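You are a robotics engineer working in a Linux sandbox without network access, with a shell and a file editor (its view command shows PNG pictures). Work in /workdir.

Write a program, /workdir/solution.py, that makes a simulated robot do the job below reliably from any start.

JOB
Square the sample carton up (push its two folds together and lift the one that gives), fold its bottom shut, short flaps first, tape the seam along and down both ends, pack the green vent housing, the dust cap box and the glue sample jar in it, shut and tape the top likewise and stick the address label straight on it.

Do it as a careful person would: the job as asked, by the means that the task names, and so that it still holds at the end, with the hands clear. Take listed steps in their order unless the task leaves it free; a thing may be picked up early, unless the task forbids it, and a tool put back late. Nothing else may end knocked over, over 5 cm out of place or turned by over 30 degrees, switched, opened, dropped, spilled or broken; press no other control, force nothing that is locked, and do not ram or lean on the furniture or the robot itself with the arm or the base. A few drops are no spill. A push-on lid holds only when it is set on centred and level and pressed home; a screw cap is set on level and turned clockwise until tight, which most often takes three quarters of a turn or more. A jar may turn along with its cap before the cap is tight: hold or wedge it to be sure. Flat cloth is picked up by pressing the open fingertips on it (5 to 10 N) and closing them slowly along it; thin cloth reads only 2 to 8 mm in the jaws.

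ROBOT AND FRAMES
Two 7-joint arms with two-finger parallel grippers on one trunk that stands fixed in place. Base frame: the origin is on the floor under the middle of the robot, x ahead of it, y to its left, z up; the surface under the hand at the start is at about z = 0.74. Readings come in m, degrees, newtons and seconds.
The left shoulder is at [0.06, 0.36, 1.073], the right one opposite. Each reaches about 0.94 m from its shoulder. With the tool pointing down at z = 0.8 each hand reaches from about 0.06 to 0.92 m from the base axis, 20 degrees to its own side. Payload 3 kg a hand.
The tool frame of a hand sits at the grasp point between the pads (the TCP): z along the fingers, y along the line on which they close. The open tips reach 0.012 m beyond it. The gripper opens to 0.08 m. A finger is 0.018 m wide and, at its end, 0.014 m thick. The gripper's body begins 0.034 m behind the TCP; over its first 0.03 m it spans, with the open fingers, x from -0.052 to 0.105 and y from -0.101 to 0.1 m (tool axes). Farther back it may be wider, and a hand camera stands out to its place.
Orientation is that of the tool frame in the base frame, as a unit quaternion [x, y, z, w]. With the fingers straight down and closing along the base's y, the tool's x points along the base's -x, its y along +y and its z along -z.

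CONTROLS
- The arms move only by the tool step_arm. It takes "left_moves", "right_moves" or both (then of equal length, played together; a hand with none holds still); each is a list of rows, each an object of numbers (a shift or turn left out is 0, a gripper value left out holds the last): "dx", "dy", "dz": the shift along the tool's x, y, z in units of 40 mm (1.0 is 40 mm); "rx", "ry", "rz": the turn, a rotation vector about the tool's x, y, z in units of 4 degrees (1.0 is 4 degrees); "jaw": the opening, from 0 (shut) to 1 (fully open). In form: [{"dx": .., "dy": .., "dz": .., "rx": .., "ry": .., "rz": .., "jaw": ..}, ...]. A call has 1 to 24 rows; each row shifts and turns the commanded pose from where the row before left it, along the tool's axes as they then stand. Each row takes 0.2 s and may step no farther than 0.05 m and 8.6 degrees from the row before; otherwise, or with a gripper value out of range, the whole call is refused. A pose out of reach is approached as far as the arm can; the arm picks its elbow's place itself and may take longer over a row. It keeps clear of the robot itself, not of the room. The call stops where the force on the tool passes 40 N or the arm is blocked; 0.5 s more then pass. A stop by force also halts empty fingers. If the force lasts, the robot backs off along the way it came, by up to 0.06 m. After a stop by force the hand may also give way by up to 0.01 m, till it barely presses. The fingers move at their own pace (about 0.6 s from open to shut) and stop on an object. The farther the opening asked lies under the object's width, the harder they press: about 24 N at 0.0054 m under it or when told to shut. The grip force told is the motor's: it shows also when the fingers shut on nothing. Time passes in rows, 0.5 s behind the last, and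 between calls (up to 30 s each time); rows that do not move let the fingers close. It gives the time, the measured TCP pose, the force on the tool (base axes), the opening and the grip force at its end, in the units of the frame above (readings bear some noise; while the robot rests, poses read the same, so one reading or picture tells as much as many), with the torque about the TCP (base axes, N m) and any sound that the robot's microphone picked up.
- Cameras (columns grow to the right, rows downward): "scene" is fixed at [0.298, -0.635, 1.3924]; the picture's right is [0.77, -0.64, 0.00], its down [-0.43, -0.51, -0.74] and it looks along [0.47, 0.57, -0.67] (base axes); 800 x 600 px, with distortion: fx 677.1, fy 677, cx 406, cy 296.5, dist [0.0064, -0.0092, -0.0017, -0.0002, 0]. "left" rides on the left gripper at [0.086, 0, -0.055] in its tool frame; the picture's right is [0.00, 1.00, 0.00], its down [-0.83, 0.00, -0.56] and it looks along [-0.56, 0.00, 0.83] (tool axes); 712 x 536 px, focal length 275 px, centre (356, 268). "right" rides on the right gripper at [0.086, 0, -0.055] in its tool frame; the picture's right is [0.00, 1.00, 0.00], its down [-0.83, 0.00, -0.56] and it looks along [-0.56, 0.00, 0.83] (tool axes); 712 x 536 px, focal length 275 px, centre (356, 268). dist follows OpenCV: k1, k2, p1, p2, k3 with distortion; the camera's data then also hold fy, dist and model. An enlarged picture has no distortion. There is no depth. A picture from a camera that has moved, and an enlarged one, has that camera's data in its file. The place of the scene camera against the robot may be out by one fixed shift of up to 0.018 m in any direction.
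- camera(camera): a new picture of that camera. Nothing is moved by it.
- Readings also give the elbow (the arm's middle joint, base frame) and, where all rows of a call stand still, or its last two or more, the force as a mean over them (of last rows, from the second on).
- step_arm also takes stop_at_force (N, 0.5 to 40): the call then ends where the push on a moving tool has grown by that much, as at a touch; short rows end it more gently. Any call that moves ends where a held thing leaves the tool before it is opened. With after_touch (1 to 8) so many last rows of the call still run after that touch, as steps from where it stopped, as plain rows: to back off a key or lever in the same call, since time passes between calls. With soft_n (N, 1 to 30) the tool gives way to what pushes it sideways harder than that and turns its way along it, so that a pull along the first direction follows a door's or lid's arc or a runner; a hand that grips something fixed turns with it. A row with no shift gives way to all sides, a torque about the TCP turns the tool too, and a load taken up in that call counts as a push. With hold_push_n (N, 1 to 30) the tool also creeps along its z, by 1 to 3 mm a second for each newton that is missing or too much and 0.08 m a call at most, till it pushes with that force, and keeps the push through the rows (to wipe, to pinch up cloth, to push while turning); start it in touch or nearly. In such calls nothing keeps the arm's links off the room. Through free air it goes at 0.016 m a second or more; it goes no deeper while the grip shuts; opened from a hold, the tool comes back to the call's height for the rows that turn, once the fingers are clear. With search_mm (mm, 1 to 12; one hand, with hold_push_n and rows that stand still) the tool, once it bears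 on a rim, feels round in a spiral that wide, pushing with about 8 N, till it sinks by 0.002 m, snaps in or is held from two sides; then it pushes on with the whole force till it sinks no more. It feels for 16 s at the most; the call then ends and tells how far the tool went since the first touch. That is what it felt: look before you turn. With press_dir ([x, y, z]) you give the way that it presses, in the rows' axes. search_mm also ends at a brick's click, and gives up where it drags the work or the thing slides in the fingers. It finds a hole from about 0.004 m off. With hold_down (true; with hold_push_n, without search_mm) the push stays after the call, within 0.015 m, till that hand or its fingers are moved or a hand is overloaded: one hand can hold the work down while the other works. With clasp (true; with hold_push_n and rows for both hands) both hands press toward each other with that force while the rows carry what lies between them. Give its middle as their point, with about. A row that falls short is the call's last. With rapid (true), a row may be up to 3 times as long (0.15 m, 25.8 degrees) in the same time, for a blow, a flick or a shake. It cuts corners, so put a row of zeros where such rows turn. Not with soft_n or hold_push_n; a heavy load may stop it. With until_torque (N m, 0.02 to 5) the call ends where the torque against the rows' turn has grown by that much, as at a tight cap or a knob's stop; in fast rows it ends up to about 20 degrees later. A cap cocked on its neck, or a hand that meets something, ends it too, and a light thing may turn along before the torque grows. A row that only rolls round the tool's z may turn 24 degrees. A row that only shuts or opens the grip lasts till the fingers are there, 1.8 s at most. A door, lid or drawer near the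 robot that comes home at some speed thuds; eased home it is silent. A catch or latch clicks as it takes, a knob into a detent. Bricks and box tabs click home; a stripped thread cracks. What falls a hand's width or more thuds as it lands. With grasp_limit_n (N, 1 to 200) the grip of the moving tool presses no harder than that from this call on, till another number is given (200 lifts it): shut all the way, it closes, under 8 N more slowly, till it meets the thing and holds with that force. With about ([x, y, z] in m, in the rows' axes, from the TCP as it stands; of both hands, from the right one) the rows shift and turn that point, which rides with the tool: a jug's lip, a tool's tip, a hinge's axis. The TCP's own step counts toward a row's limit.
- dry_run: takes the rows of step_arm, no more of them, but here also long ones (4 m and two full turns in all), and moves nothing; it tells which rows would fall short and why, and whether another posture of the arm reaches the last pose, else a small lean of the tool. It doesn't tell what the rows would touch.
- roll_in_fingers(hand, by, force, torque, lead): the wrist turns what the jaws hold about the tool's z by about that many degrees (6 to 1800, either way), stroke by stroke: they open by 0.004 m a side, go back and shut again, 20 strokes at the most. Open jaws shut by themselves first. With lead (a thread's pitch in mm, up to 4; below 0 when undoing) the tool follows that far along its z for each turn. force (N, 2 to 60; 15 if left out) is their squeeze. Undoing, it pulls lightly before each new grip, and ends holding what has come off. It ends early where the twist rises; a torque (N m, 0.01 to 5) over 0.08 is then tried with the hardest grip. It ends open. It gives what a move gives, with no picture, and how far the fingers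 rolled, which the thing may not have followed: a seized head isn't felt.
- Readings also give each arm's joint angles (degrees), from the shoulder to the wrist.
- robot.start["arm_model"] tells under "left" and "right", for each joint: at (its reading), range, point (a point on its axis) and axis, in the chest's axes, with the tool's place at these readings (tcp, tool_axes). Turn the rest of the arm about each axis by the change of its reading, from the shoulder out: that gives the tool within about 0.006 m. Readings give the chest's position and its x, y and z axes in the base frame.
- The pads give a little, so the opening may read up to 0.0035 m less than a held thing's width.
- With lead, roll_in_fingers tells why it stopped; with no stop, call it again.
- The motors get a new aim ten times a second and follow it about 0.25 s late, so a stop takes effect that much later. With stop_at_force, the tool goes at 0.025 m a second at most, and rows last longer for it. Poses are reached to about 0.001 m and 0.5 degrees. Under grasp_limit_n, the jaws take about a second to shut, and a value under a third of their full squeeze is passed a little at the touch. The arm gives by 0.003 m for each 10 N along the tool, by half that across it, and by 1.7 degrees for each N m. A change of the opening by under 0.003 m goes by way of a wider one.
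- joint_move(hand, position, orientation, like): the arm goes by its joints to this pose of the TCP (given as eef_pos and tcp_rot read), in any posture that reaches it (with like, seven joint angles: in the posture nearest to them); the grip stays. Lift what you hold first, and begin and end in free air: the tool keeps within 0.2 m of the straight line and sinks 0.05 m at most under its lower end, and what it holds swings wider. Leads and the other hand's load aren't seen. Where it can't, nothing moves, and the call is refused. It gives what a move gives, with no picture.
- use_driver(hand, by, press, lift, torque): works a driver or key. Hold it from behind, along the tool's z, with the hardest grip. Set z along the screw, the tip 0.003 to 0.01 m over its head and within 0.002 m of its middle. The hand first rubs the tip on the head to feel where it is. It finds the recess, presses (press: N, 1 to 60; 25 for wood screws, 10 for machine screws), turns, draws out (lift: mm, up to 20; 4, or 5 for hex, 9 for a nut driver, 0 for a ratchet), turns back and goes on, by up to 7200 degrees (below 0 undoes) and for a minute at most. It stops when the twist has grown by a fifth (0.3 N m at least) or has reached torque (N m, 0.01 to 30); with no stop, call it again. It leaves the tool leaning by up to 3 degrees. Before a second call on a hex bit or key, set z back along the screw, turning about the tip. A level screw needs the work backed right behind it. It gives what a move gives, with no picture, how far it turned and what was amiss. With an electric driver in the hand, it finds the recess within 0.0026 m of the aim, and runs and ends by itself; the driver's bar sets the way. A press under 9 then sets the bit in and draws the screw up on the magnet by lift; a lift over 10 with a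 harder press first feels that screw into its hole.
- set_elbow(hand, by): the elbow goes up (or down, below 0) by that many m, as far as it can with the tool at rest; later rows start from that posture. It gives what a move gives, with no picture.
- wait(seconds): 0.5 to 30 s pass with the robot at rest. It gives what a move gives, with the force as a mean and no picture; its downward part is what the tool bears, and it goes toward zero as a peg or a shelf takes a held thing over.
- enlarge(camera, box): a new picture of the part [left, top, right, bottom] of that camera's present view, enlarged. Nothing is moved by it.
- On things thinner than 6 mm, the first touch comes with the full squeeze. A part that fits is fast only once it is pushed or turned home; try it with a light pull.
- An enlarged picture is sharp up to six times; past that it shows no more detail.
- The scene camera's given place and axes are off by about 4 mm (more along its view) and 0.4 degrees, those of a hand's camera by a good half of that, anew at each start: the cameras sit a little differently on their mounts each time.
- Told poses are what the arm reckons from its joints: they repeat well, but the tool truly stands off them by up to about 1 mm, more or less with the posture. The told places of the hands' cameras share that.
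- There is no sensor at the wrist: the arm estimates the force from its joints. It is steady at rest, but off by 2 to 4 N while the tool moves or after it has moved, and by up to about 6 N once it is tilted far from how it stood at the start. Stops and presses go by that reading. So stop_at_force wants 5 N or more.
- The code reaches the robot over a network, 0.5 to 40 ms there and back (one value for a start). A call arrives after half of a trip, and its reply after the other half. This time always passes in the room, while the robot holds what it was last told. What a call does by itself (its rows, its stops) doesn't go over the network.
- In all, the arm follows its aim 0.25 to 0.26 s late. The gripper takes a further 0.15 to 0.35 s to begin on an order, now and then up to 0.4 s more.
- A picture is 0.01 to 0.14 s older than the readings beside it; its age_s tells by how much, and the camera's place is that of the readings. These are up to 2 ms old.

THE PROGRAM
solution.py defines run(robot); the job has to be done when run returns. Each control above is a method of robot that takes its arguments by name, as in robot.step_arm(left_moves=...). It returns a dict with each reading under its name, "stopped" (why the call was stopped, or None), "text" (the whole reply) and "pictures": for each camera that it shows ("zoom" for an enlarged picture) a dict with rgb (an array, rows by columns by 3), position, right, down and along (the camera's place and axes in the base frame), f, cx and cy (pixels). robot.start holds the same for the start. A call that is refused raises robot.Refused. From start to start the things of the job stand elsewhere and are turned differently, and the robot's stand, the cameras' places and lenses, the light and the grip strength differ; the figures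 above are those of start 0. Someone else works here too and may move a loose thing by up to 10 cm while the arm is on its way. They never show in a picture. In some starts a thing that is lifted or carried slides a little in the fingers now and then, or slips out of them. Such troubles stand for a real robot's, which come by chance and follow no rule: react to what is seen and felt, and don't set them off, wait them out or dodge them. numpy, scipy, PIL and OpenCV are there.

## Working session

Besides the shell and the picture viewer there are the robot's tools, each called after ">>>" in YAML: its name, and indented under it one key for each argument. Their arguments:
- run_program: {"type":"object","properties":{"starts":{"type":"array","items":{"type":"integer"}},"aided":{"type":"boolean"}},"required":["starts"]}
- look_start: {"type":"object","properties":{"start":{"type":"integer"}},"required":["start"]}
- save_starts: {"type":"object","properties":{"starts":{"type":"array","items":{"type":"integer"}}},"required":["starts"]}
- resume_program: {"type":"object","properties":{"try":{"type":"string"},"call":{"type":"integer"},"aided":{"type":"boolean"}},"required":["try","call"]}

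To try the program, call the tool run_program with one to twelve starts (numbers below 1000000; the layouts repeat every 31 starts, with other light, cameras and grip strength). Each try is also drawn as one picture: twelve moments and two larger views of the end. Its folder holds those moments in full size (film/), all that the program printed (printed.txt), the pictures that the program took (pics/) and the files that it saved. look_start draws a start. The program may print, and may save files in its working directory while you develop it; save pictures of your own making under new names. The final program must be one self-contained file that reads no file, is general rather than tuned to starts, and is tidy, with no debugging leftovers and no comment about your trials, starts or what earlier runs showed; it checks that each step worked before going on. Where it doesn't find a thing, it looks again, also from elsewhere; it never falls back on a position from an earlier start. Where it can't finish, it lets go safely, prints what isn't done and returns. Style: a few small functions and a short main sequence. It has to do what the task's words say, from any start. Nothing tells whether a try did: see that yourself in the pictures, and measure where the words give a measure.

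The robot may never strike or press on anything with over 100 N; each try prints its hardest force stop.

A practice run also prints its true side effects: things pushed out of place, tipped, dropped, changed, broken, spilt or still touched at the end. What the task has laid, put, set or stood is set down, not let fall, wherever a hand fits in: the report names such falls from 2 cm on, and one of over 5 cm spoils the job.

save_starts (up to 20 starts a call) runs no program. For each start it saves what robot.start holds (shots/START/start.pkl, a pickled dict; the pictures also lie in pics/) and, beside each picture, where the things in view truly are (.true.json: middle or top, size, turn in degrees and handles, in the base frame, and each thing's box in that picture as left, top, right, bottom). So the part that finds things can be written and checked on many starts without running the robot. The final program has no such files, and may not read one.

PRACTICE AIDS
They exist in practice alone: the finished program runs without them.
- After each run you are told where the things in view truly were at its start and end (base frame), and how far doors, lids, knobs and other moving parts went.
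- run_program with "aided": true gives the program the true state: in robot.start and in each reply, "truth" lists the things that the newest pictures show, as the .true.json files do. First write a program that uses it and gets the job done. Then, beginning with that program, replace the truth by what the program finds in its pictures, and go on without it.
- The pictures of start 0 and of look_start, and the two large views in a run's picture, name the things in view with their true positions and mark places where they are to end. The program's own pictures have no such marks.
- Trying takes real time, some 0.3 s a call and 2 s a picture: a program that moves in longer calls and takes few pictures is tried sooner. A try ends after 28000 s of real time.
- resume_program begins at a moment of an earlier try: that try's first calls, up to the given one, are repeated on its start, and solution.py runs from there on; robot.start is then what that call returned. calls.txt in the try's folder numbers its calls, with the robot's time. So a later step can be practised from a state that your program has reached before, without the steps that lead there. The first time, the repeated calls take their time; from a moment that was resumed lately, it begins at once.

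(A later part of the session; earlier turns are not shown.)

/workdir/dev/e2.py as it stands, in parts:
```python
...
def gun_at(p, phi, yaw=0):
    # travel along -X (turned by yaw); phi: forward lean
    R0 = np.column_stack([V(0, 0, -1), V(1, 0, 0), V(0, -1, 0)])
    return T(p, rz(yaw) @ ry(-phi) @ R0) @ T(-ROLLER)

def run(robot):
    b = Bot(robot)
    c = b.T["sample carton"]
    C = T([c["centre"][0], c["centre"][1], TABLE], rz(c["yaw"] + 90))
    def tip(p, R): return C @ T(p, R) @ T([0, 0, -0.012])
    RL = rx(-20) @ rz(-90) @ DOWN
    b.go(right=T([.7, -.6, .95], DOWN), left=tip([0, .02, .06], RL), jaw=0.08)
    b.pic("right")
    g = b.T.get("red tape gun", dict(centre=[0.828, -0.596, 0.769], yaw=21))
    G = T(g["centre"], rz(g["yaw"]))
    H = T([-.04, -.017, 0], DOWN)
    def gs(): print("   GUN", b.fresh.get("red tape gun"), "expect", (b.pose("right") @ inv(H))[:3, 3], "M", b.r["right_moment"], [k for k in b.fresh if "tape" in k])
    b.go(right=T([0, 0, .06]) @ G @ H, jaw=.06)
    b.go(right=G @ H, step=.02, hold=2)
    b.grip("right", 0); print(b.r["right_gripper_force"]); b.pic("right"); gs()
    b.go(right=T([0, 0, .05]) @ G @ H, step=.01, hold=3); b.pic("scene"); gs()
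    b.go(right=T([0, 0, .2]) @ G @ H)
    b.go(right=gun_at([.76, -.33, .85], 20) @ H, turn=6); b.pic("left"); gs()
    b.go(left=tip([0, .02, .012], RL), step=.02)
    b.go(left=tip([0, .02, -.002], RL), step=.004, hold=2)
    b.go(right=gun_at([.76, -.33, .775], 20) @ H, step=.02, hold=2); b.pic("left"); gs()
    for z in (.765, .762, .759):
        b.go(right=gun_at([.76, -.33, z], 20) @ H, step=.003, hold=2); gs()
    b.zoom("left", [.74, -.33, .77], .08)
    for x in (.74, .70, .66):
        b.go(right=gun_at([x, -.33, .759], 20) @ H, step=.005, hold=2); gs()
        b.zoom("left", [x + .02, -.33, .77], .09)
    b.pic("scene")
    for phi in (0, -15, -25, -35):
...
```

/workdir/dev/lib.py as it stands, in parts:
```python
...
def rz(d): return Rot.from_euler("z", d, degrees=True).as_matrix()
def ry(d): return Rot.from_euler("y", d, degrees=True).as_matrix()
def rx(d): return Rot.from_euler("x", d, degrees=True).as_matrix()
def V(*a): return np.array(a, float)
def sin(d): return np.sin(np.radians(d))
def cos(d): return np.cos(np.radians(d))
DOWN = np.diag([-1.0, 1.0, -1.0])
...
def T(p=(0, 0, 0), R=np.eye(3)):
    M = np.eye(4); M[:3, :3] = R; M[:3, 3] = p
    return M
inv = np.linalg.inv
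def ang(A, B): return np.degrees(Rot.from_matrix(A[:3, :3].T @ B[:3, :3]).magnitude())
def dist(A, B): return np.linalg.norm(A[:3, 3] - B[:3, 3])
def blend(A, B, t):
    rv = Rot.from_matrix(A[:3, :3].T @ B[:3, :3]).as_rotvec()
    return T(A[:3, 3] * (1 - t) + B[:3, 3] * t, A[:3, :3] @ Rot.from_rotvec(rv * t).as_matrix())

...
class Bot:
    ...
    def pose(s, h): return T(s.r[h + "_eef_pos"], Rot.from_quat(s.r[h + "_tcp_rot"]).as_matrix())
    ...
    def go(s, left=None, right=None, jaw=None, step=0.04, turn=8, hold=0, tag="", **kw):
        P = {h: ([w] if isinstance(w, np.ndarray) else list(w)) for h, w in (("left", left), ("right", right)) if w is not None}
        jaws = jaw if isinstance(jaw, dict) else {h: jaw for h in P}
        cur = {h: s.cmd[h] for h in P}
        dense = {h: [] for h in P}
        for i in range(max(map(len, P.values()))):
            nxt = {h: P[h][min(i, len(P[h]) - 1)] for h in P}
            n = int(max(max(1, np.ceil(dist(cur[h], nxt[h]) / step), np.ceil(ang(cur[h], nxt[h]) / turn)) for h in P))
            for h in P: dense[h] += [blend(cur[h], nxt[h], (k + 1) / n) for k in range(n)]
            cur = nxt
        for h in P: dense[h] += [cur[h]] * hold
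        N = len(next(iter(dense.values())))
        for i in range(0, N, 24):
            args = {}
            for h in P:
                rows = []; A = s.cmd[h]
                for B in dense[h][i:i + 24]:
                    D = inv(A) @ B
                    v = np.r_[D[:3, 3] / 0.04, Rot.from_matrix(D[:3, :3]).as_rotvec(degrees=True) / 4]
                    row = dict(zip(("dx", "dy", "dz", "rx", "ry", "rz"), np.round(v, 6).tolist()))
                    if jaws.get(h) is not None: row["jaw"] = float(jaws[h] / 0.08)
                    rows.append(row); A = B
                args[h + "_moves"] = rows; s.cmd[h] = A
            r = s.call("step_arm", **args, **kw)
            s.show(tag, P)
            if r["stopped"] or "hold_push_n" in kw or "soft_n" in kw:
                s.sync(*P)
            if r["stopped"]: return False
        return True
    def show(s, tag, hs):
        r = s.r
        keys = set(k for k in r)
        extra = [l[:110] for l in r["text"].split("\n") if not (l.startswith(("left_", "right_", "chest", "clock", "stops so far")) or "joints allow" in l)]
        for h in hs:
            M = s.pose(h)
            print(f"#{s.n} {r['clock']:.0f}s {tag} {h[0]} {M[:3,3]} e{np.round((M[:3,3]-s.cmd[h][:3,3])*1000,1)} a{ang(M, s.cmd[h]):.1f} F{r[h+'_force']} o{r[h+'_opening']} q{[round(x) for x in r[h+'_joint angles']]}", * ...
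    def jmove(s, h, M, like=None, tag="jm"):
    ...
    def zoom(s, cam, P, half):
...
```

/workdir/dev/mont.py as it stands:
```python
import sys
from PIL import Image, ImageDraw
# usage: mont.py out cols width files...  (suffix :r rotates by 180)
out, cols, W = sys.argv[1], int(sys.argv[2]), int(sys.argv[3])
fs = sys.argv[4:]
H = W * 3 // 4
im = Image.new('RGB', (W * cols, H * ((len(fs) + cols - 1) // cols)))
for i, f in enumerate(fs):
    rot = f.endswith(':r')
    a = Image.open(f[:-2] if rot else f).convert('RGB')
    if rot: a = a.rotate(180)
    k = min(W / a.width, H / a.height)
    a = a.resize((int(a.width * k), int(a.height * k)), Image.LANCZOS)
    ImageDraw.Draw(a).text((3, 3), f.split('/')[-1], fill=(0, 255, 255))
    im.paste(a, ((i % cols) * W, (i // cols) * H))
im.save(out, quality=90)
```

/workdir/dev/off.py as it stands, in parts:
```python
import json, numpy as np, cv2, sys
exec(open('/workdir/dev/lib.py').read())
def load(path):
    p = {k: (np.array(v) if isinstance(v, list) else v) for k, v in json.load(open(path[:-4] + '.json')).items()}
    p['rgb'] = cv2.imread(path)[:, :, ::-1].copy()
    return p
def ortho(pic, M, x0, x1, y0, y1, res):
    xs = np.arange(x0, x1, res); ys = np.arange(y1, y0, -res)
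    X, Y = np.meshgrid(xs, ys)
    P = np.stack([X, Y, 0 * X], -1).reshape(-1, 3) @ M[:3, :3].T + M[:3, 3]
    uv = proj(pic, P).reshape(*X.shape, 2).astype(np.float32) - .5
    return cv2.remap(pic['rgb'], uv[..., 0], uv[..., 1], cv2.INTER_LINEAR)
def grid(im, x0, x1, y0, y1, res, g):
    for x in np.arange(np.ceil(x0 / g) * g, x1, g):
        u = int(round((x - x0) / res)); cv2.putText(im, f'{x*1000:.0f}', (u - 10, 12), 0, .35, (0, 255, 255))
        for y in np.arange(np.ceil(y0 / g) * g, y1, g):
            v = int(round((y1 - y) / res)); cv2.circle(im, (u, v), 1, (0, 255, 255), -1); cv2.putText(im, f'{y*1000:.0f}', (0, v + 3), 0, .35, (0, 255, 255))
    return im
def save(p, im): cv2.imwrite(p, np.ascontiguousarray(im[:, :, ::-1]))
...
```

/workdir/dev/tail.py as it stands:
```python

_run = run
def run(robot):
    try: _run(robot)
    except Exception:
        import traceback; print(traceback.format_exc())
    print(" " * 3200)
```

View /workdir/v/m.jpg

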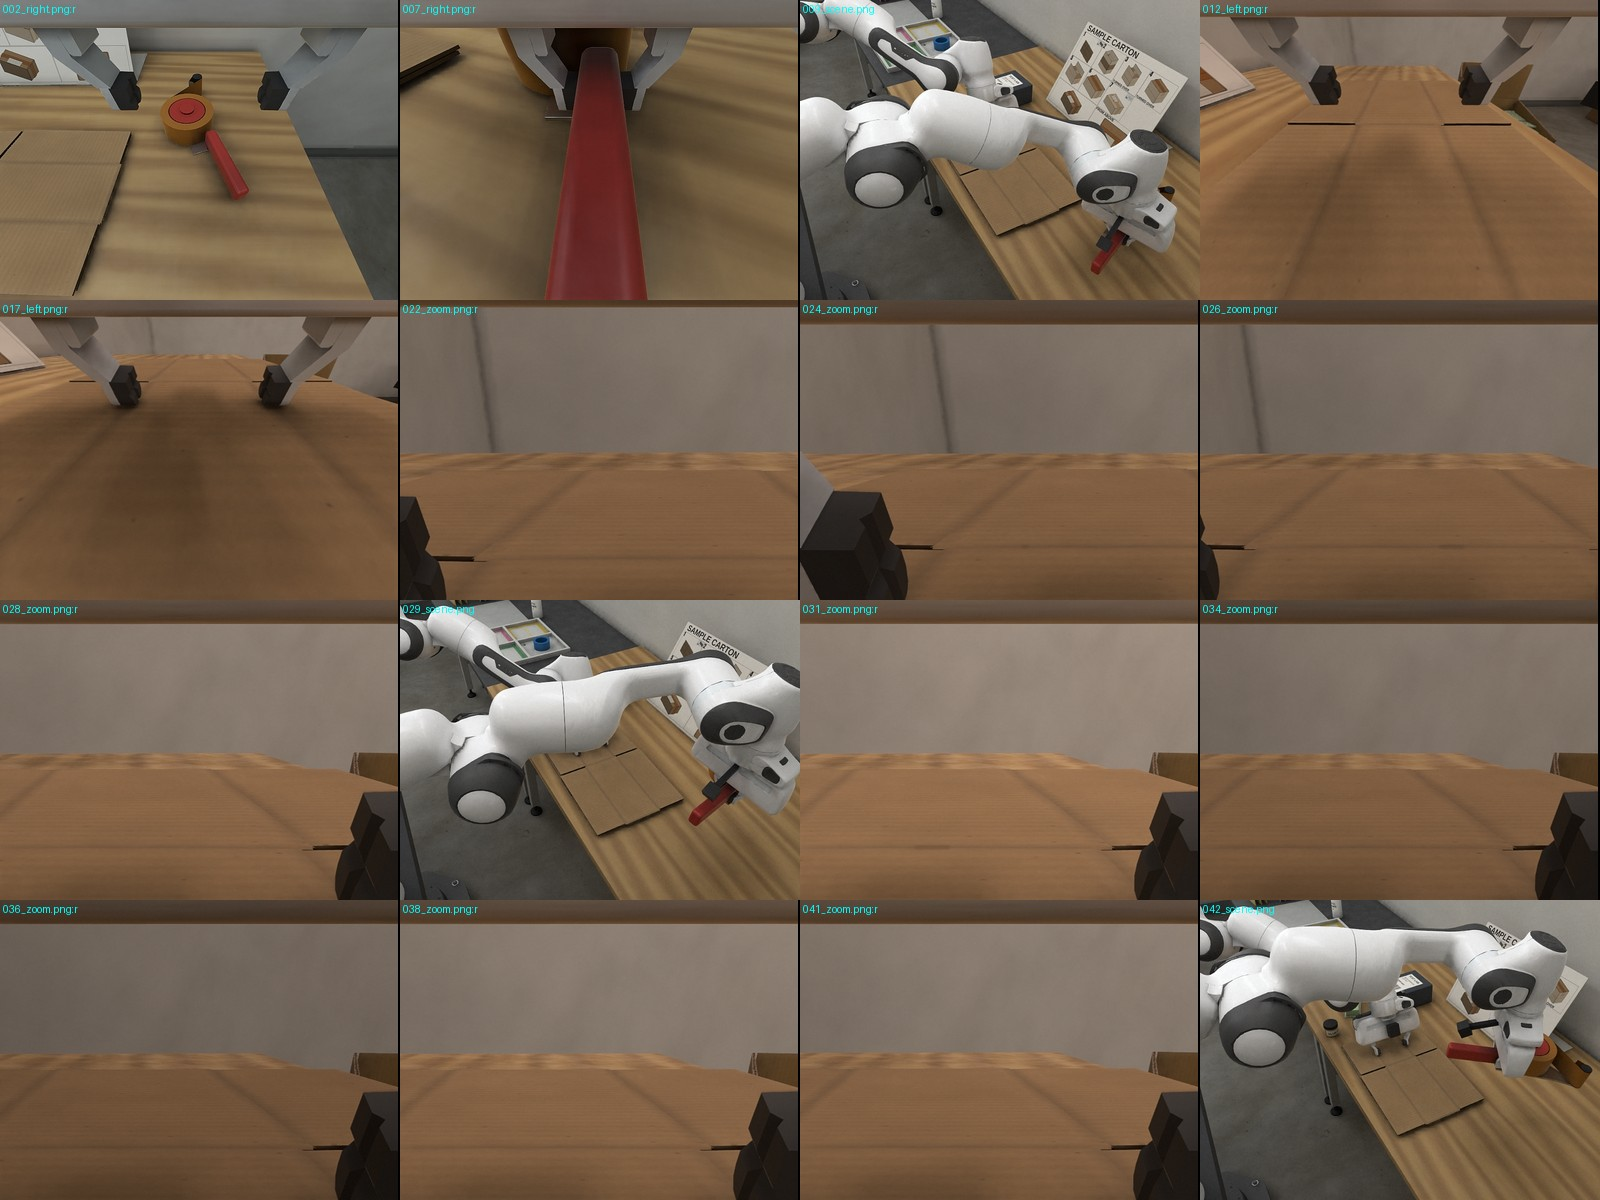

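```bash
cd /workdir
python3 - <<'EOF'
s=open('dev/lib.py').read()
s=s.replace('''            if r["stopped"]: return False''','''            if "out of reach" in r["text"]: raise RuntimeError(r["text"][r["text"].index("out of reach"):][:500])
            if r["stopped"] and "as was asked" not in r["stopped"]: raise RuntimeError(r["stopped"])
            if r["stopped"]: return False''')
s=s.replace('''{M[:3,3]} e{np.round((M[:3,3]-s.cmd[h][:3,3])*1000,1)}''','''{np.round(M[:3,3]*1000).astype(int)} e{np.round((M[:3,3]-s.cmd[h][:3,3])*1000).astype(int)}''').replace("F{r[h+'_force']}","F{np.round(r[h+'_force']).astype(int)}").replace("q{[round(x) for x in r[h+'_joint angles']]}","q{np.round(r[h+'_joint angles']).astype(int)}")
open('dev/lib.py','w').write(s)
s=open('dev/tail.py').read().replace("print(traceback.format_exc())","print(traceback.format_exc()[-900:])")
open('dev/tail.py','w').write(s)
EOF
cat > dev/kin.py <<'EOF'
# offline Panda kinematics in the robot's joint readings
import numpy as np
LO = np.radians([-164, -99, -164, 6, -164, -33, -209]); HI = np.radians([164, 99, 164, 174, 164, 179, 119])
DH = [(0, 0, 0), (0, 0, -1), (0, .316, 1), (.0825, 0, 1), (-.0825, .384, -1), (0, 0, 1), (.088, 0, 1)]
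MIR = np.diag([1., -1, 1, 1])
def frames(q, h):
    s = [q[0], q[1], q[2], -q[3], q[4], np.pi - q[5], q[6]]
    M = np.eye(4); M[:3, 3] = (.06, -.36, 1.073); out = []
    for (a, d, al), t in zip(DH, s):
        c, n = np.cos(t), np.sin(t); ca = 1 - abs(al)
        M = M @ np.array([[c, -n, 0, a], [n * ca, c * ca, -al, -al * d], [n * al, c * al, ca, ca * d], [0, 0, 0, 1]])
        out.append(M)
    out.append(M @ np.array([[-1., 0, 0, 0], [0, -1, 0, 0], [0, 0, 1, .207], [0, 0, 0, 1]]))
    return out if h == "right" else [MIR @ F @ MIR for F in out]
SG = np.array([1, 1, 1, -1, 1, -1, 1])
def ik(M, q, h, it=30, null=0.05):
    if h == "left": M = MIR @ M @ MIR
    q = np.array(q, float); lo = LO.copy(); lo[3] = np.radians(20)
    for k in range(it):
        F = frames(q, "right"); E = F[-1]
        Z = np.array([f[:3, 2] for f in F[:7]]) * SG[:, None]; O = np.array([f[:3, 3] for f in F[:7]])
        J = np.vstack([np.cross(Z, E[:3, 3] - O).T, Z.T * .3])
        e = np.r_[M[:3, 3] - E[:3, 3], .3 * Rot.from_matrix(M[:3, :3] @ E[:3, :3].T).as_rotvec()]
        Ji = J.T @ np.linalg.inv(J @ J.T + 2e-4 * np.eye(6))
        u = (2 * q - lo - HI) / (HI - lo)
        dq = Ji @ e
        if k < it - 3:
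            n = np.linalg.svd(J)[2][-1]; dq = dq - n * np.clip(n @ (u ** 5 * 3 + .15 * u), -1, 1) * null
        dq *= min(1, .3 / (abs(dq).max() + 1e-9))
        q = np.clip(q + dq, lo, HI)
    return q, np.linalg.norm(e)
HOME = np.radians([5, 20, 3, 110, 0, 50, 0])
def track(path, h, q=HOME, show=True, names=None):
    A = frames(q, h)[-1]; worst = 0; marg = 999
    for i, B in enumerate(path):
        n = int(max(1, dist(A, B) / .04, ang(A, B) / 10)); w = 0; m = 999
        for k in range(n):
            q, e = ik(blend(A, B, (k + 1) / n), q, h, 8); w = max(w, e)
            lo = LO.copy(); lo[3] = np.radians(27); m = min(m, np.degrees(np.minimum(q - lo, HI - q).min()))
        A = B; worst = max(worst, w); marg = min(marg, m)
        if show:
            F = frames(q, h)
            print(names[i] if names else i, f"err {w*1000:.0f} marg {m:.0f}", np.degrees(q).round().astype(int), "elbow", F[3][:3, 3].round(2), "wrist", F[5][:3, 3].round(2))
    return q, worst, marg
EOF
cat >> dev/off.py <<'EOF'
exec(open('/workdir/dev/kin.py').read())
EOF
python3 - <<'EOF'
exec(open('/workdir/dev/off.py').read())
print(frames(np.radians([-10.8, 45.0, 26.6, 96.5, -4.8, 29.0, -49.8]),'left')[-1], rz(-60) @ ry(-20) @ DOWN)
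exec(open('dev/e2.py').read())
H = T([-.04, -.017, 0], DOWN)
for y in (-.33,-.15):
  print(y)
  track([T([.65,-.5,.95],DOWN)]+[gun_at(p,a)@H for p,a in (([.65,y,.85],0),([.76,y,.76],20),([.66,y,.76],20),([.66,y,.76],-35),([.80,y,.87],0),([.8,y,.93],0),([.54,y,.93],70),([.54,y,.78],70))],'right')
EOF
```

```text
[[-0.4625  0.8686  0.1777  0.7614]
 [ 0.8151  0.4955 -0.3004  0.1797]
 [-0.3489  0.0059 -0.9371  0.8506]
 [ 0.      0.      0.      1.    ]] [[-0.4698  0.866   0.171 ]
 [ 0.8138  0.5    -0.2962]
 [-0.342   0.     -0.9397]]
-0.33
0 err 0 marg 60 [ -8  18  -5 113   2  49 -15] elbow [ 0.23 -0.39  1.35] wrist [ 0.56 -0.48  1.16]
1 err 0 marg 54 [-22  34   5  98  76 101  47] elbow [ 0.29 -0.44  1.29] wrist [ 0.62 -0.54  1.09]
2 err 0 marg 48 [-21  51   7  83  74  98  26] elbow [ 0.34 -0.46  1.21] wrist [ 0.67 -0.54  1.  ]
3 err 0 marg 55 [-24  37   6 107  72  98  15] elbow [ 0.3  -0.46  1.28] wrist [ 0.58 -0.54  1.01]
4 err 0 marg 29 [-18  70   6  56  76 100  88] elbow [ 0.37 -0.45  1.1 ] wrist [ 0.72 -0.54  0.94]
5 err 0 marg 16 [-19  66  11  43  76 100  71] elbow [ 0.37 -0.45  1.13] wrist [ 0.75 -0.54  1.08]
6 err 0 marg 16 [-19  62  12  43  77 101  75] elbow [ 0.37 -0.45  1.15] wrist [ 0.75 -0.54  1.13]
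7 err 0 marg 22 [-37  -2   5 152  62 106 -44] elbow [ 0.12 -0.4   1.39] wrist [ 0.34 -0.54  1.1 ]
8 err 0 marg 23 [-35  25   5 145  59  93 -61] elbow [ 0.24 -0.47  1.32] wrist [ 0.37 -0.54  0.96]
-0.15
0 err 0 marg 60 [ -8  18  -5 113   2  49 -15] elbow [ 0.23 -0.39  1.35] wrist [ 0.56 -0.48  1.16]
1 err 0 marg 62 [-11  31  13 105  86  85  45] elbow [ 0.29 -0.38  1.3 ] wrist [ 0.62 -0.36  1.09]
2 err 0 marg 51 [-10  48  13  90  83  84  23] elbow [ 0.35 -0.39  1.23] wrist [ 0.67 -0.36  1.  ]
3 err 0 marg 58 [-13  34  15 114  85  83  13] elbow [ 0.3  -0.39  1.29] wrist [ 0.58 -0.36  1.01]
4 err 0 marg 34 [-7 65 13 67 80 84 84] elbow [ 0.38 -0.38  1.13] wrist [ 0.72 -0.36  0.95]
5 err 0 marg 31 [-8 58 15 58 79 84 65] elbow [ 0.37 -0.38  1.17] wrist [ 0.75 -0.36  1.09]
6 err 0 marg 31 [-8 54 16 58 79 84 70] elbow [ 0.36 -0.38  1.2 ] wrist [ 0.75 -0.36  1.14]
7 err 0 marg 12 [-19 -11  20 162  92  93 -42] elbow [ 0.08 -0.34  1.4 ] wrist [ 0.34 -0.36  1.1 ]
8 err 0 marg 14 [-19  23  19 153  87  83 -65] elbow [ 0.25 -0.4   1.33] wrist [ 0.37 -0.36  0.96]
```

```bash
cd /workdir; python3 - <<'EOF'
s=open('dev/e2.py').read()
s=s.replace("RL = rx(-20) @","RL = rx(-12) @").replace("tip([0, .02, ","tip([0, .04, ").replace("-.002], RL)","0.002], RL)")
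s=s.replace('''b.go(right=T([0, 0, .2]) @ G @ H)''','''b.go(right=T([.65, -.5, .95], DOWN)); b.go(right=gun_at([.65, -.33, .85], 0) @ H)''')
s=s.replace("-.33, .7","-.28, .7")
a=s.index("    def gs()"); e=s.index("\n",a)
s=s[:a]+'''    def gs():
        g = b.fresh.get("red tape gun")
        if g: print("   GUN slip", np.round(1000 * (inv(b.pose("right") @ inv(H)) @ np.r_[g["centre"], 1])[:3]), "M", b.r["right_moment"], [(k, v) for k, v in b.fresh.items() if "tape" in k and "gun" not in k])'''+s[e:]
open('dev/e2.py','w').write(s)
EOF
./mk dev/e2.py
cat > mo <<'EOF'
#!/bin/bash
# mo cols width first [count] : montage of last run's pictures
cd /workdir; D=${D:-$(ls -d runs/* | tail -1)}; python3 dev/mont.py v/m.jpg $1 $2 $(ls $D/pics/*.png | grep -E "${G:-.}" | tail -n $3 | head -n ${4:-99} | sed -E "s/(${R:-left|right|zoom}).png/\1.png:r/")
EOF
chmod +x mo
```

```text
(no output)
```

>>> run_program:
  starts: [21]
  aided: true

```text
start 21: the program ran to its end; ended at 52 s after 38 calls; force stops 0; side effects: lab carton left is still touched; lab carton left bottom is still touched; lab carton left top is still touched; lab gun is still touched; picture: runs/009_start21/film.png
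truly, at the start (base frame, m): sample carton middle [0.712, -0.17, 0.742], turned -91.0 degrees; green vent housing middle [0.704, 0.125, 0.755], turned 65.0 degrees; sample carton inside top [0.667, -0.169, 0.823], turned -91.0 degrees; dust cap box middle [0.864, 0.215, 0.758], turned -101.0 degrees; glue sample jar middle [0.586, 0.027, 0.762], turned 15.0 degrees; address label middle [0.883, 0.08, 0.815], turned -88.0 degrees; sample carton back bottom flap middle [0.617, -0.328, 0.751], turned to 0.0 degrees (shut 90.0, open 0.0); sample carton right bottom flap middle [0.62, -0.368, 0.745], turned to -0.0 degrees (shut 90.0, open 0.0); sample carton front bottom flap middle [0.62, -0.168, 0.742], turned to 0.0 degrees (shut 90.0, open 0.0); sample carton left bottom flap middle [0.625, -0.128, 0.748], turned to 0.0 degrees (shut 90.0, open 0.0); sample carton back wall middle [0.708, -0.33, 0.751], turned to 178.0 degrees (shut 90.0, open 0.0); sample carton right wall middle [0.707, -0.37, 0.745], turned to 2.0 degrees (shut 90.0, open 0.0); sample carton left wall middle [0.712, -0.13, 0.748], turned to 2.0 degrees (shut 90.0, open 0.0); sample carton back top flap middle [0.799, -0.332, 0.751], turned to 0.0 degrees (shut 90.0, open 0.0); sample carton right top flap middle [0.795, -0.372, 0.745], turned to -0.0 degrees (shut 90.0, open 0.0); sample carton front top flap middle [0.803, -0.172, 0.742], turned to 0.0 degrees (shut 90.0, open 0.0)
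truly, at the end (base frame, m): sample carton middle [0.712, -0.171, 0.742], turned -91.0 degrees; dust cap box middle [0.864, 0.215, 0.758], turned -101.0 degrees; address label middle [0.883, 0.08, 0.815], turned -88.0 degrees; sample carton left wall middle [0.713, -0.13, 0.748], turned to 2.0 degrees (shut 90.0, open 0.0); red tape gun middle [0.762, -0.28, 0.876], turned -180.0 degrees; sample carton left top flap middle [0.801, -0.132, 0.748], turned to 0.0 degrees (shut 90.0, open 0.0); sample carton left bottom flap middle [0.626, -0.128, 0.748], turned to 0.0 degrees (shut 90.0, open 0.0); sample carton front top flap middle [0.804, -0.173, 0.742], turned to 0.1 degrees (shut 90.0, open 0.0); sample carton front bottom flap middle [0.621, -0.168, 0.742], turned to 0.1 degrees (shut 90.0, open 0.0); sample carton back top flap middle [0.8, -0.332, 0.751], turned to 0.4 degrees (shut 90.0, open 0.0); sample carton back wall middle [0.709, -0.33, 0.751], turned to 178.0 degrees (shut 90.0, open 0.0); sample carton right top flap middle [0.795, -0.372, 0.745], turned to 0.0 degrees (shut 90.0, open 0.0); sample carton right wall middle [0.708, -0.371, 0.745], turned to 2.0 degrees (shut 90.0, open 0.0); sample carton back bottom flap middle [0.618, -0.328, 0.751], turned to 0.4 degrees (shut 90.0, open 0.0); sample carton right bottom flap middle [0.621, -0.369, 0.745], turned to 0.0 degrees (shut 90.0, open 0.0); label feeder middle [0.909, 0.08, 0.777], turned -88.0 degrees
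truly, parts that move: sample carton back bottom flap turns from 90 (shut) to 0 (open) degrees: 0 at the start, 0 to 0.4 on the way, 0.4 at the end; sample carton right bottom flap turns from 90 (shut) to 0 (open) degrees: -0 at the start, -0 to -0 on the way, 0 at the end; sample carton front bottom flap turns from 90 (shut) to 0 (open) degrees: 0 at the start, 0 to 0.1 on the way, 0.1 at the end; sample carton left bottom flap turns from 90 (shut) to 0 (open) degrees: 0 at the start, 0 to 0 on the way, 0 at the end; sample carton back wall turns from 90 (shut) to 0 (open) degrees: 178 at the start, 178 to 178 on the way, 178 at the end; sample carton right wall turns from 90 (shut) to 0 (open) degrees: 2 at the start, 2 to 2 on the way, 2 at the end; sample carton left wall turns from 90 (shut) to 0 (open) degrees: 2 at the start, 2 to 2 on the way, 2 at the end; sample carton back top flap turns from 90 (shut) to 0 (open) degrees: 0 at the start, 0 to 0.4 on the way, 0.4 at the end
```

```bash
cd /workdir; ./pr 280 | tail -n +11; ./mo 3 520 +8
```

```text
#9 13s r [ 650 -499 949] e[ 0 1 -1] a0.2 F[ 2 1 -5] o0.022 q[ -7 18 -7 114 3 48 -15]
#10 17s r [ 683 -330 1029] e[ 0 0 -1] a0.3 F[ 0 0 -4] o0.022 q[-22 34 5 98 76 101 46]
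#11 18s r [ 729 -329 1030] e[ 0 1 -1] a0.2 F[ 1 0 -5] o0.022 q[-21 42 7 86 76 100 32]
 GUN slip [-1. 1. 1.] M [-0.02, -0.51, -0.38] []
#13 20s l [ 713 -128 764] e[0 0 0] a0.3 F[-1 3 1] o0.0799 q[ 26 78 21 42 -12 56 -55]
#14 22s l [ 714 -128 763] e[ 1 -1 10] a0.1 F[-6 5 16] o0.0797 q[ 26 79 21 40 -12 56 -55]
#15 24s r [ 729 -280 955] e[ 0 1 -1] a0.3 F[ 2 0 -4] o0.022 q[-17 47 6 88 78 95 26]
 GUN slip [-1. 1. 0.] M [-0.1, -0.41, -0.31] []
#17 28s r [ 729 -328 946] e[0 2 1] a0.2 F[1 0 2] o0.022 q[-20 50 5 83 76 99 26]
 GUN slip [-0. 0. 0.] M [-0.03, -0.55, -0.34] []
#18 29s r [ 730 -328 946] e[1 2 3] a0.3 F[-1 0 10] o0.022 q[-20 50 5 83 76 99 26]
 GUN slip [-0. 1. 0.] M [-0.23, -0.52, -0.37] []
#19 31s r [ 729 -328 946] e[0 2 6] a0.6 F[-1 -1 15] o0.022 q[-20 50 5 83 76 99 25]
 GUN slip [-1. 0. 0.] M [-0.16, -0.64, -0.4] []
#21 34s r [ 710 -280 945] e[1 0 5] a1.5 F[ 1 -1 13] o0.022 q[-17 46 7 92 78 95 21]
 GUN slip [-1. 1. 1.] M [-0.32, -1.32, -0.4] []
#23 36s r [ 671 -279 944] e[2 1 4] a1.7 F[ 2 0 10] o0.0223 q[-18 40 7 101 77 95 17]
 GUN slip [-2. 2. 1.] M [0.08, -1.23, -0.48] []
#25 39s r [ 631 -279 943] e[2 1 4] a1.8 F[ 2 -2 11] o0.0223 q[-19 35 6 110 76 95 13]
 GUN slip [-1. 2. 1.] M [0.12, -1.35, -0.44] []
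#28 42s r [ 694 -279 945] e[1 1 4] a0.2 F[ 1 -2 13] o0.022 q[-18 43 6 96 77 95 41]
 GUN slip [-1. 0. -0.] M [-0.49, -0.05, -0.39] []
#30 44s r [ 739 -280 928] e[1 0 2] a1.1 F[1 1 7] o0.0221 q[-16 52 6 83 78 95 61]
 GUN slip [-1. -0. 0.] M [-0.31, 0.21, -0.38] []
#32 47s r [ 766 -280 910] e[0 0 0] a1.1 F[1 0 3] o0.0221 q[-15 59 6 73 78 95 74]
 GUN slip [-2. -0. 1.] M [-0.4, 0.19, -0.15] []
#34 49s r [ 790 -280 889] e[0 1 0] a0.5 F[ 1 -1 1] o0.0221 q[-14 67 6 62 78 96 87]
 GUN slip [-1. -0. 1.] M [-0.3, 0.11, -0.31] []
#36 52s r [ 770 -279 918] e[ 0 1 -1] a0.4 F[-1 0 -4] o0.022 q[-14 59 5 72 79 96 83]
 GUN slip [-1. 0. 1.] M [-0.02, -0.61, -0.71] []
```

View /workdir/v/m.jpg

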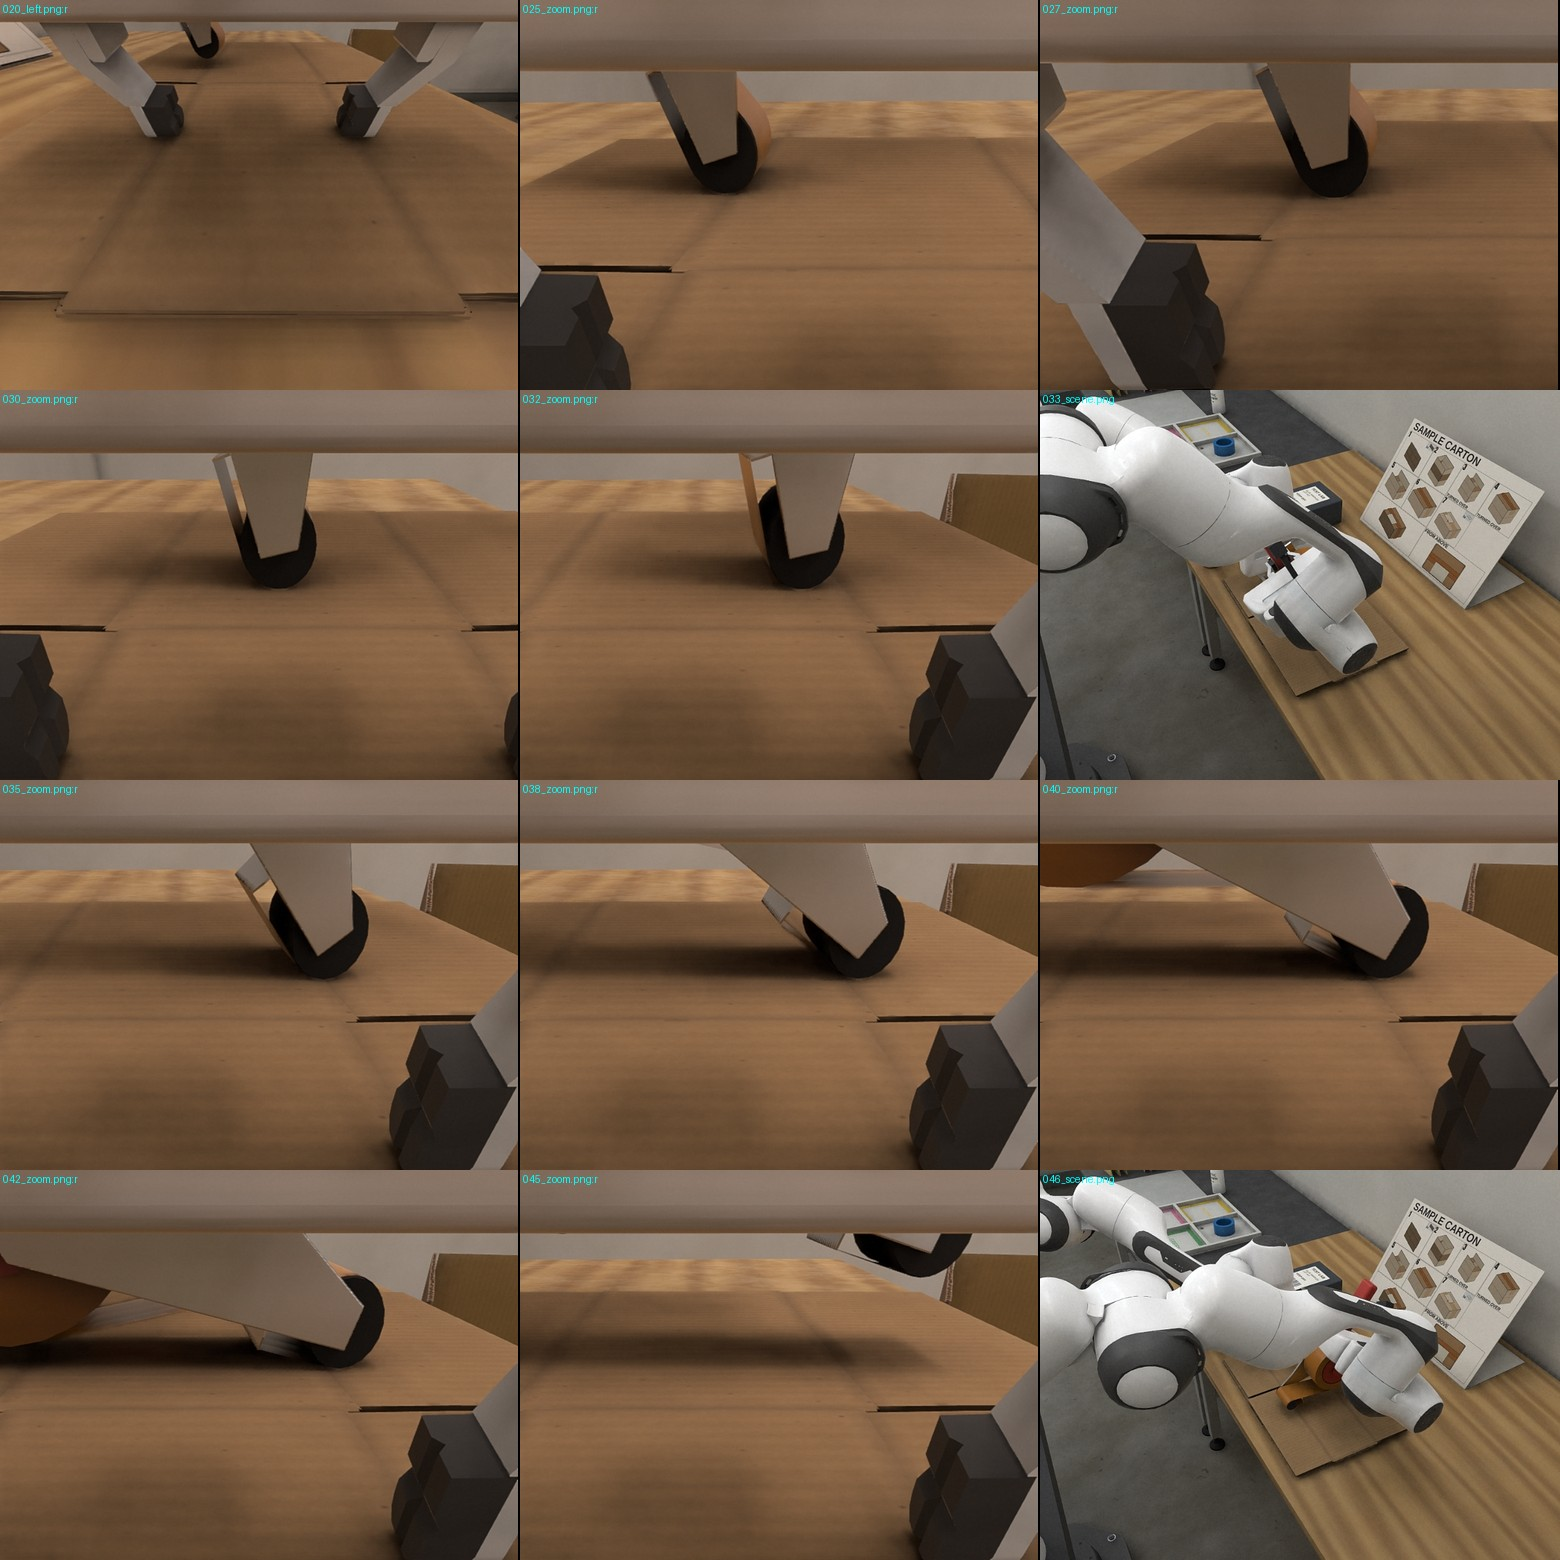

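```bash
cd /workdir; cat >> dev/lib.py <<'EOF'

ROLLER = V(.1405, -.0495, 0)
H = T([-.04, -.017, 0], DOWN)
def gun_at(p, phi, yaw=0):
    # travel along -X (turned by yaw); phi: forward lean
    R0 = np.column_stack([V(0, 0, -1), V(1, 0, 0), V(0, -1, 0)])
    return T(p, rz(yaw) @ ry(-phi) @ R0) @ T(-ROLLER)
EOF
cat > dev/e2.py <<'EOF'

def run(robot):
    b = Bot(robot)
    g = lambda x, z, a: gun_at([x, -.28, z], a) @ H
    b.go(right=[g(.64, .80, a) for a in (-30, -20, -10, 0)])
    last = 0
    for phi, x0, x1 in ((0, .68, .62), (0, .62, .68), (-38, .66, .62), (60, .74, .68), (60, .68, .74)):
        b.go(right=[g(x0, .80, a) for a in np.linspace(last, phi, 8)] + [g(x0, .77, phi)]); last = phi
        b.go(right=g(x0, .757, phi), step=.003, hold=8, tag="press")
        b.go(right=g(x1, .757, phi), step=.005, tag="drag"); print(b.r["right_moment"])
        b.go(right=g(x1, .772, phi), step=.005, tag="lift")
        b.zoom("left", [(x0 + x1) / 2, -.28, .765], .07)
        b.go(right=g(x1, .80, phi))
EOF
./mk dev/e2.py
```

```text
(no output)
```

>>> resume_program:
  try: "009_start21"
  call: 36
  aided: true

```text
start 21: the program ran to its end; ended at 87 s after 20 calls; force stops 0; side effects: lab carton left is still touched; lab carton left bottom is still touched; lab carton left top is still touched; lab gun is still touched; picture: runs/010_start21/film.png
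truly, at the start (base frame, m): sample carton middle [0.712, -0.17, 0.742], turned -91.0 degrees; green vent housing middle [0.704, 0.125, 0.755], turned 65.0 degrees; sample carton inside top [0.667, -0.169, 0.823], turned -91.0 degrees; dust cap box middle [0.864, 0.215, 0.758], turned -101.0 degrees; glue sample jar middle [0.586, 0.027, 0.762], turned 15.0 degrees; address label middle [0.883, 0.08, 0.815], turned -88.0 degrees; sample carton back bottom flap middle [0.617, -0.328, 0.751], turned to 0.0 degrees (shut 90.0, open 0.0); sample carton right bottom flap middle [0.62, -0.368, 0.745], turned to -0.0 degrees (shut 90.0, open 0.0); sample carton front bottom flap middle [0.62, -0.168, 0.742], turned to 0.0 degrees (shut 90.0, open 0.0); sample carton left bottom flap middle [0.625, -0.128, 0.748], turned to 0.0 degrees (shut 90.0, open 0.0); sample carton back wall middle [0.708, -0.33, 0.751], turned to 178.0 degrees (shut 90.0, open 0.0); sample carton right wall middle [0.707, -0.37, 0.745], turned to 2.0 degrees (shut 90.0, open 0.0); sample carton left wall middle [0.712, -0.13, 0.748], turned to 2.0 degrees (shut 90.0, open 0.0); sample carton back top flap middle [0.799, -0.332, 0.751], turned to 0.0 degrees (shut 90.0, open 0.0); sample carton right top flap middle [0.795, -0.372, 0.745], turned to -0.0 degrees (shut 90.0, open 0.0); sample carton front top flap middle [0.803, -0.172, 0.742], turned to 0.0 degrees (shut 90.0, open 0.0)
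truly, at the end (base frame, m): sample carton middle [0.713, -0.17, 0.742], turned -91.0 degrees; green vent housing middle [0.704, 0.125, 0.755], turned 65.0 degrees; sample carton inside top [0.668, -0.169, 0.823], turned -91.0 degrees; dust cap box middle [0.864, 0.215, 0.758], turned -101.0 degrees; glue sample jar middle [0.586, 0.027, 0.762], turned 15.0 degrees; address label middle [0.883, 0.08, 0.815], turned -88.0 degrees; sample carton left wall middle [0.714, -0.13, 0.748], turned to 2.0 degrees (shut 90.0, open 0.0); red tape gun middle [0.829, -0.281, 0.882], turned -180.0 degrees; sample carton left top flap middle [0.801, -0.132, 0.748], turned to 0.0 degrees (shut 90.0, open 0.0); sample carton left bottom flap middle [0.626, -0.128, 0.748], turned to 0.1 degrees (shut 90.0, open 0.0); sample carton front top flap middle [0.804, -0.173, 0.742], turned to 0.1 degrees (shut 90.0, open 0.0); sample carton front bottom flap middle [0.621, -0.168, 0.742], turned to 0.1 degrees (shut 90.0, open 0.0); sample carton back top flap middle [0.8, -0.332, 0.751], turned to 0.4 degrees (shut 90.0, open 0.0); sample carton back wall middle [0.709, -0.33, 0.751], turned to 178.0 degrees (shut 90.0, open 0.0); sample carton right top flap middle [0.795, -0.372, 0.745], turned to -0.0 degrees (shut 90.0, open 0.0); sample carton back bottom flap middle [0.618, -0.328, 0.751], turned to 0.4 degrees (shut 90.0, open 0.0)
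truly, parts that move: sample carton back bottom flap turns from 90 (shut) to 0 (open) degrees: 0 at the start, 0 to 0.5 on the way, 0.4 at the end; sample carton right bottom flap turns from 90 (shut) to 0 (open) degrees: -0 at the start, -0.1 to -0 on the way, -0.1 at the end; sample carton front bottom flap turns from 90 (shut) to 0 (open) degrees: 0 at the start, 0 to 0.1 on the way, 0.1 at the end; sample carton left bottom flap turns from 90 (shut) to 0 (open) degrees: 0 at the start, 0 to 0.1 on the way, 0.1 at the end; sample carton back wall turns from 90 (shut) to 0 (open) degrees: 178 at the start, 178 to 178 on the way, 178 at the end; sample carton right wall turns from 90 (shut) to 0 (open) degrees: 2 at the start, 2 to 2 on the way, 2 at the end; sample carton left wall turns from 90 (shut) to 0 (open) degrees: 2 at the start, 2 to 2 on the way, 2 at the end; sample carton back top flap turns from 90 (shut) to 0 (open) degrees: 0 at the start, 0 to 0.4 on the way, 0.4 at the end
```

```bash
cd /workdir; ./pr 280; G=zoom ./mo 3 400 +1
```

```text
runs/010_start21
#1 54s r [ 673 -281 981] e[ 0 -1 0] a0.6 F[ 2 -1 -6] o0.022 q[-18 36 6 102 78 96 42]
#2 56s r [ 712 -280 951] e[ 0 -1 0] a0.7 F[ 1 -1 -3] o0.022 q[-17 45 6 91 78 96 44]
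#3 60s press r [ 714 -280 944] e[1 0 7] a1.0 F[ 2 2 11] o0.022 q[-17 47 6 90 78 96 44]
#4 63s drag r [ 655 -280 944] e[2 0 7] a0.7 F[ 2 2 10] o0.022 q[-18 38 6 105 77 95 38]
[0.02, -0.19, -0.45]
#5 64s lift r [ 653 -281 954] e[ 1 -1 1] a0.4 F[ 0 0 -6] o0.022 q[-19 37 6 106 77 96 38]
#7 65s r [ 653 -280 982] e[ 1 -1 1] a0.4 F[ 0 0 -4] o0.022 q[-19 34 6 106 77 96 40]
#8 68s r [ 653 -281 952] e[ 1 -1 1] a0.5 F[ 1 -2 -5] o0.022 q[-19 37 6 106 77 95 38]
#9 71s press r [ 654 -280 944] e[1 0 6] a0.8 F[ 2 0 10] o0.022 q[-17 38 5 105 77 96 38]
#10 74s drag r [ 712 -280 942] e[-1 0 4] a1.5 F[0 0 6] o0.0225 q[-16 46 6 91 78 96 44]
[-0.2, 0.15, -0.37]
#11 75s lift r [ 712 -280 953] e[0 0 0] a0.4 F[ 3 0 -6] o0.022 q[-17 45 6 92 78 96 44]
#13 76s r [ 713 -280 982] e[ 0 -1 1] a0.4 F[ 1 0 -4] o0.022 q[-17 42 6 92 78 96 46]
#14 78s r [ 796 -280 893] e[-1 0 0] a0.3 F[ 0 0 -4] o0.022 q[-14 68 6 60 78 96 90]
#15 81s press r [ 796 -280 881] e[0 0 2] a1.9 F[ 0 -1 3] o0.022 q[-14 70 6 58 78 96 92]
#16 84s drag r [ 756 -280 881] e[0 0 2] a1.7 F[1 0 3] o0.022 q[-14 61 4 74 79 96 85]
[0.07, -0.01, -0.49]
#17 85s lift r [ 757 -281 895] e[ 0 -1 0] a0.6 F[ 0 0 -4] o0.022 q[-14 59 4 75 79 96 84]
#19 86s r [ 757 -280 922] e[0 0 0] a0.7 F[ 0 1 -5] o0.022 q[-15 56 5 77 79 96 86]
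#20 87s r [ 840 -280 923] e[240 0 34] a98.6 F[ 2 0 -4] o0.022 q[-12 84 7 28 79 98 106] right hand out of reach, approached as far as the arm can: row 3 (row 3: the arm is stretched; short by 0.038 
Traceback (most recent call last):
 File "solution.py", line 134, in run
 try: _run(robot)
 ~~~~^^^^^^^
 File "solution.py", line 125, in run
 b.go(right=[g(x0, .80, a) for a in np.linspace(last, phi, 8)] + [g(x0, .77, phi)]); last = phi
 ~~~~^^^^^^^^^^^^^^^^^^^^^^^^^^^^^^^^^^^^^^^^^^^^^^^^^^^^^^^^^^^^^^^^^^^^^^^^^^^^^^
 File "solution.py", line 76, in go
 if "out of reach" in r["text"]: raise RuntimeError(r["text"][r["text"].index("out of reach"):][:500])
 ^^^^^^^^^^^^^^^^^^^^^^^^^^^^^^^^^^^^^^^^^^^^^^^^^^^^^^^^^^^^^^^^^^^^^
RuntimeError: out of reach, approached as far as the arm can: row 3 (row 3: the arm is stretched; short by 0.038 m and 0.0 degrees)
right joints allow a turn about the tools z of: [10.0, -310.0]
chest position: [-0.0005, 0.0001, 1.073]
chest axes: [[1.0, 0.0, 0.0003], [0.0, 1.0, 0.0], [-0.0003, 0.0, 1.0]]
```

View /workdir/v/m.jpg

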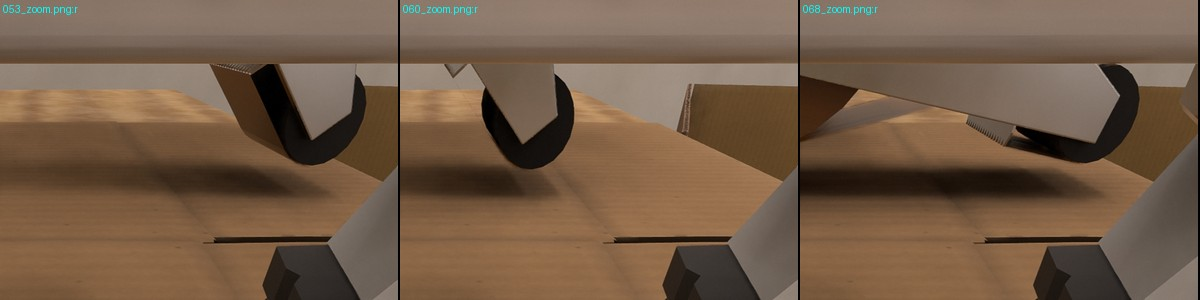

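```bash
cd /workdir
python3 - <<'EOF'
exec(open('/workdir/dev/off.py').read())
ims=[]
B=(-.6,.9,.45,1.15,.002)
M=T([0,0,.75],rz(-90))
for s in (11,13,16,20,8,9,17,2):
    d=pickle.load(open(f'shots/{s}/start.pkl','rb'))['pictures']
    a=ortho(d['left'],M,*B); c=ortho(d['right'],M,*B)
    k=int((0.1+.6)/.002); a[:,k:]=c[:,k:]
    a=grid(a,*B,.1); cv2.putText(a,str(s),(700,40),0,.8,(255,255,0),2); ims.append(a)
save('v/m.jpg',np.vstack([np.hstack(ims[i:i+2]) for i in range(0,8,2)]))
EOF
```

```text
(no output)
```

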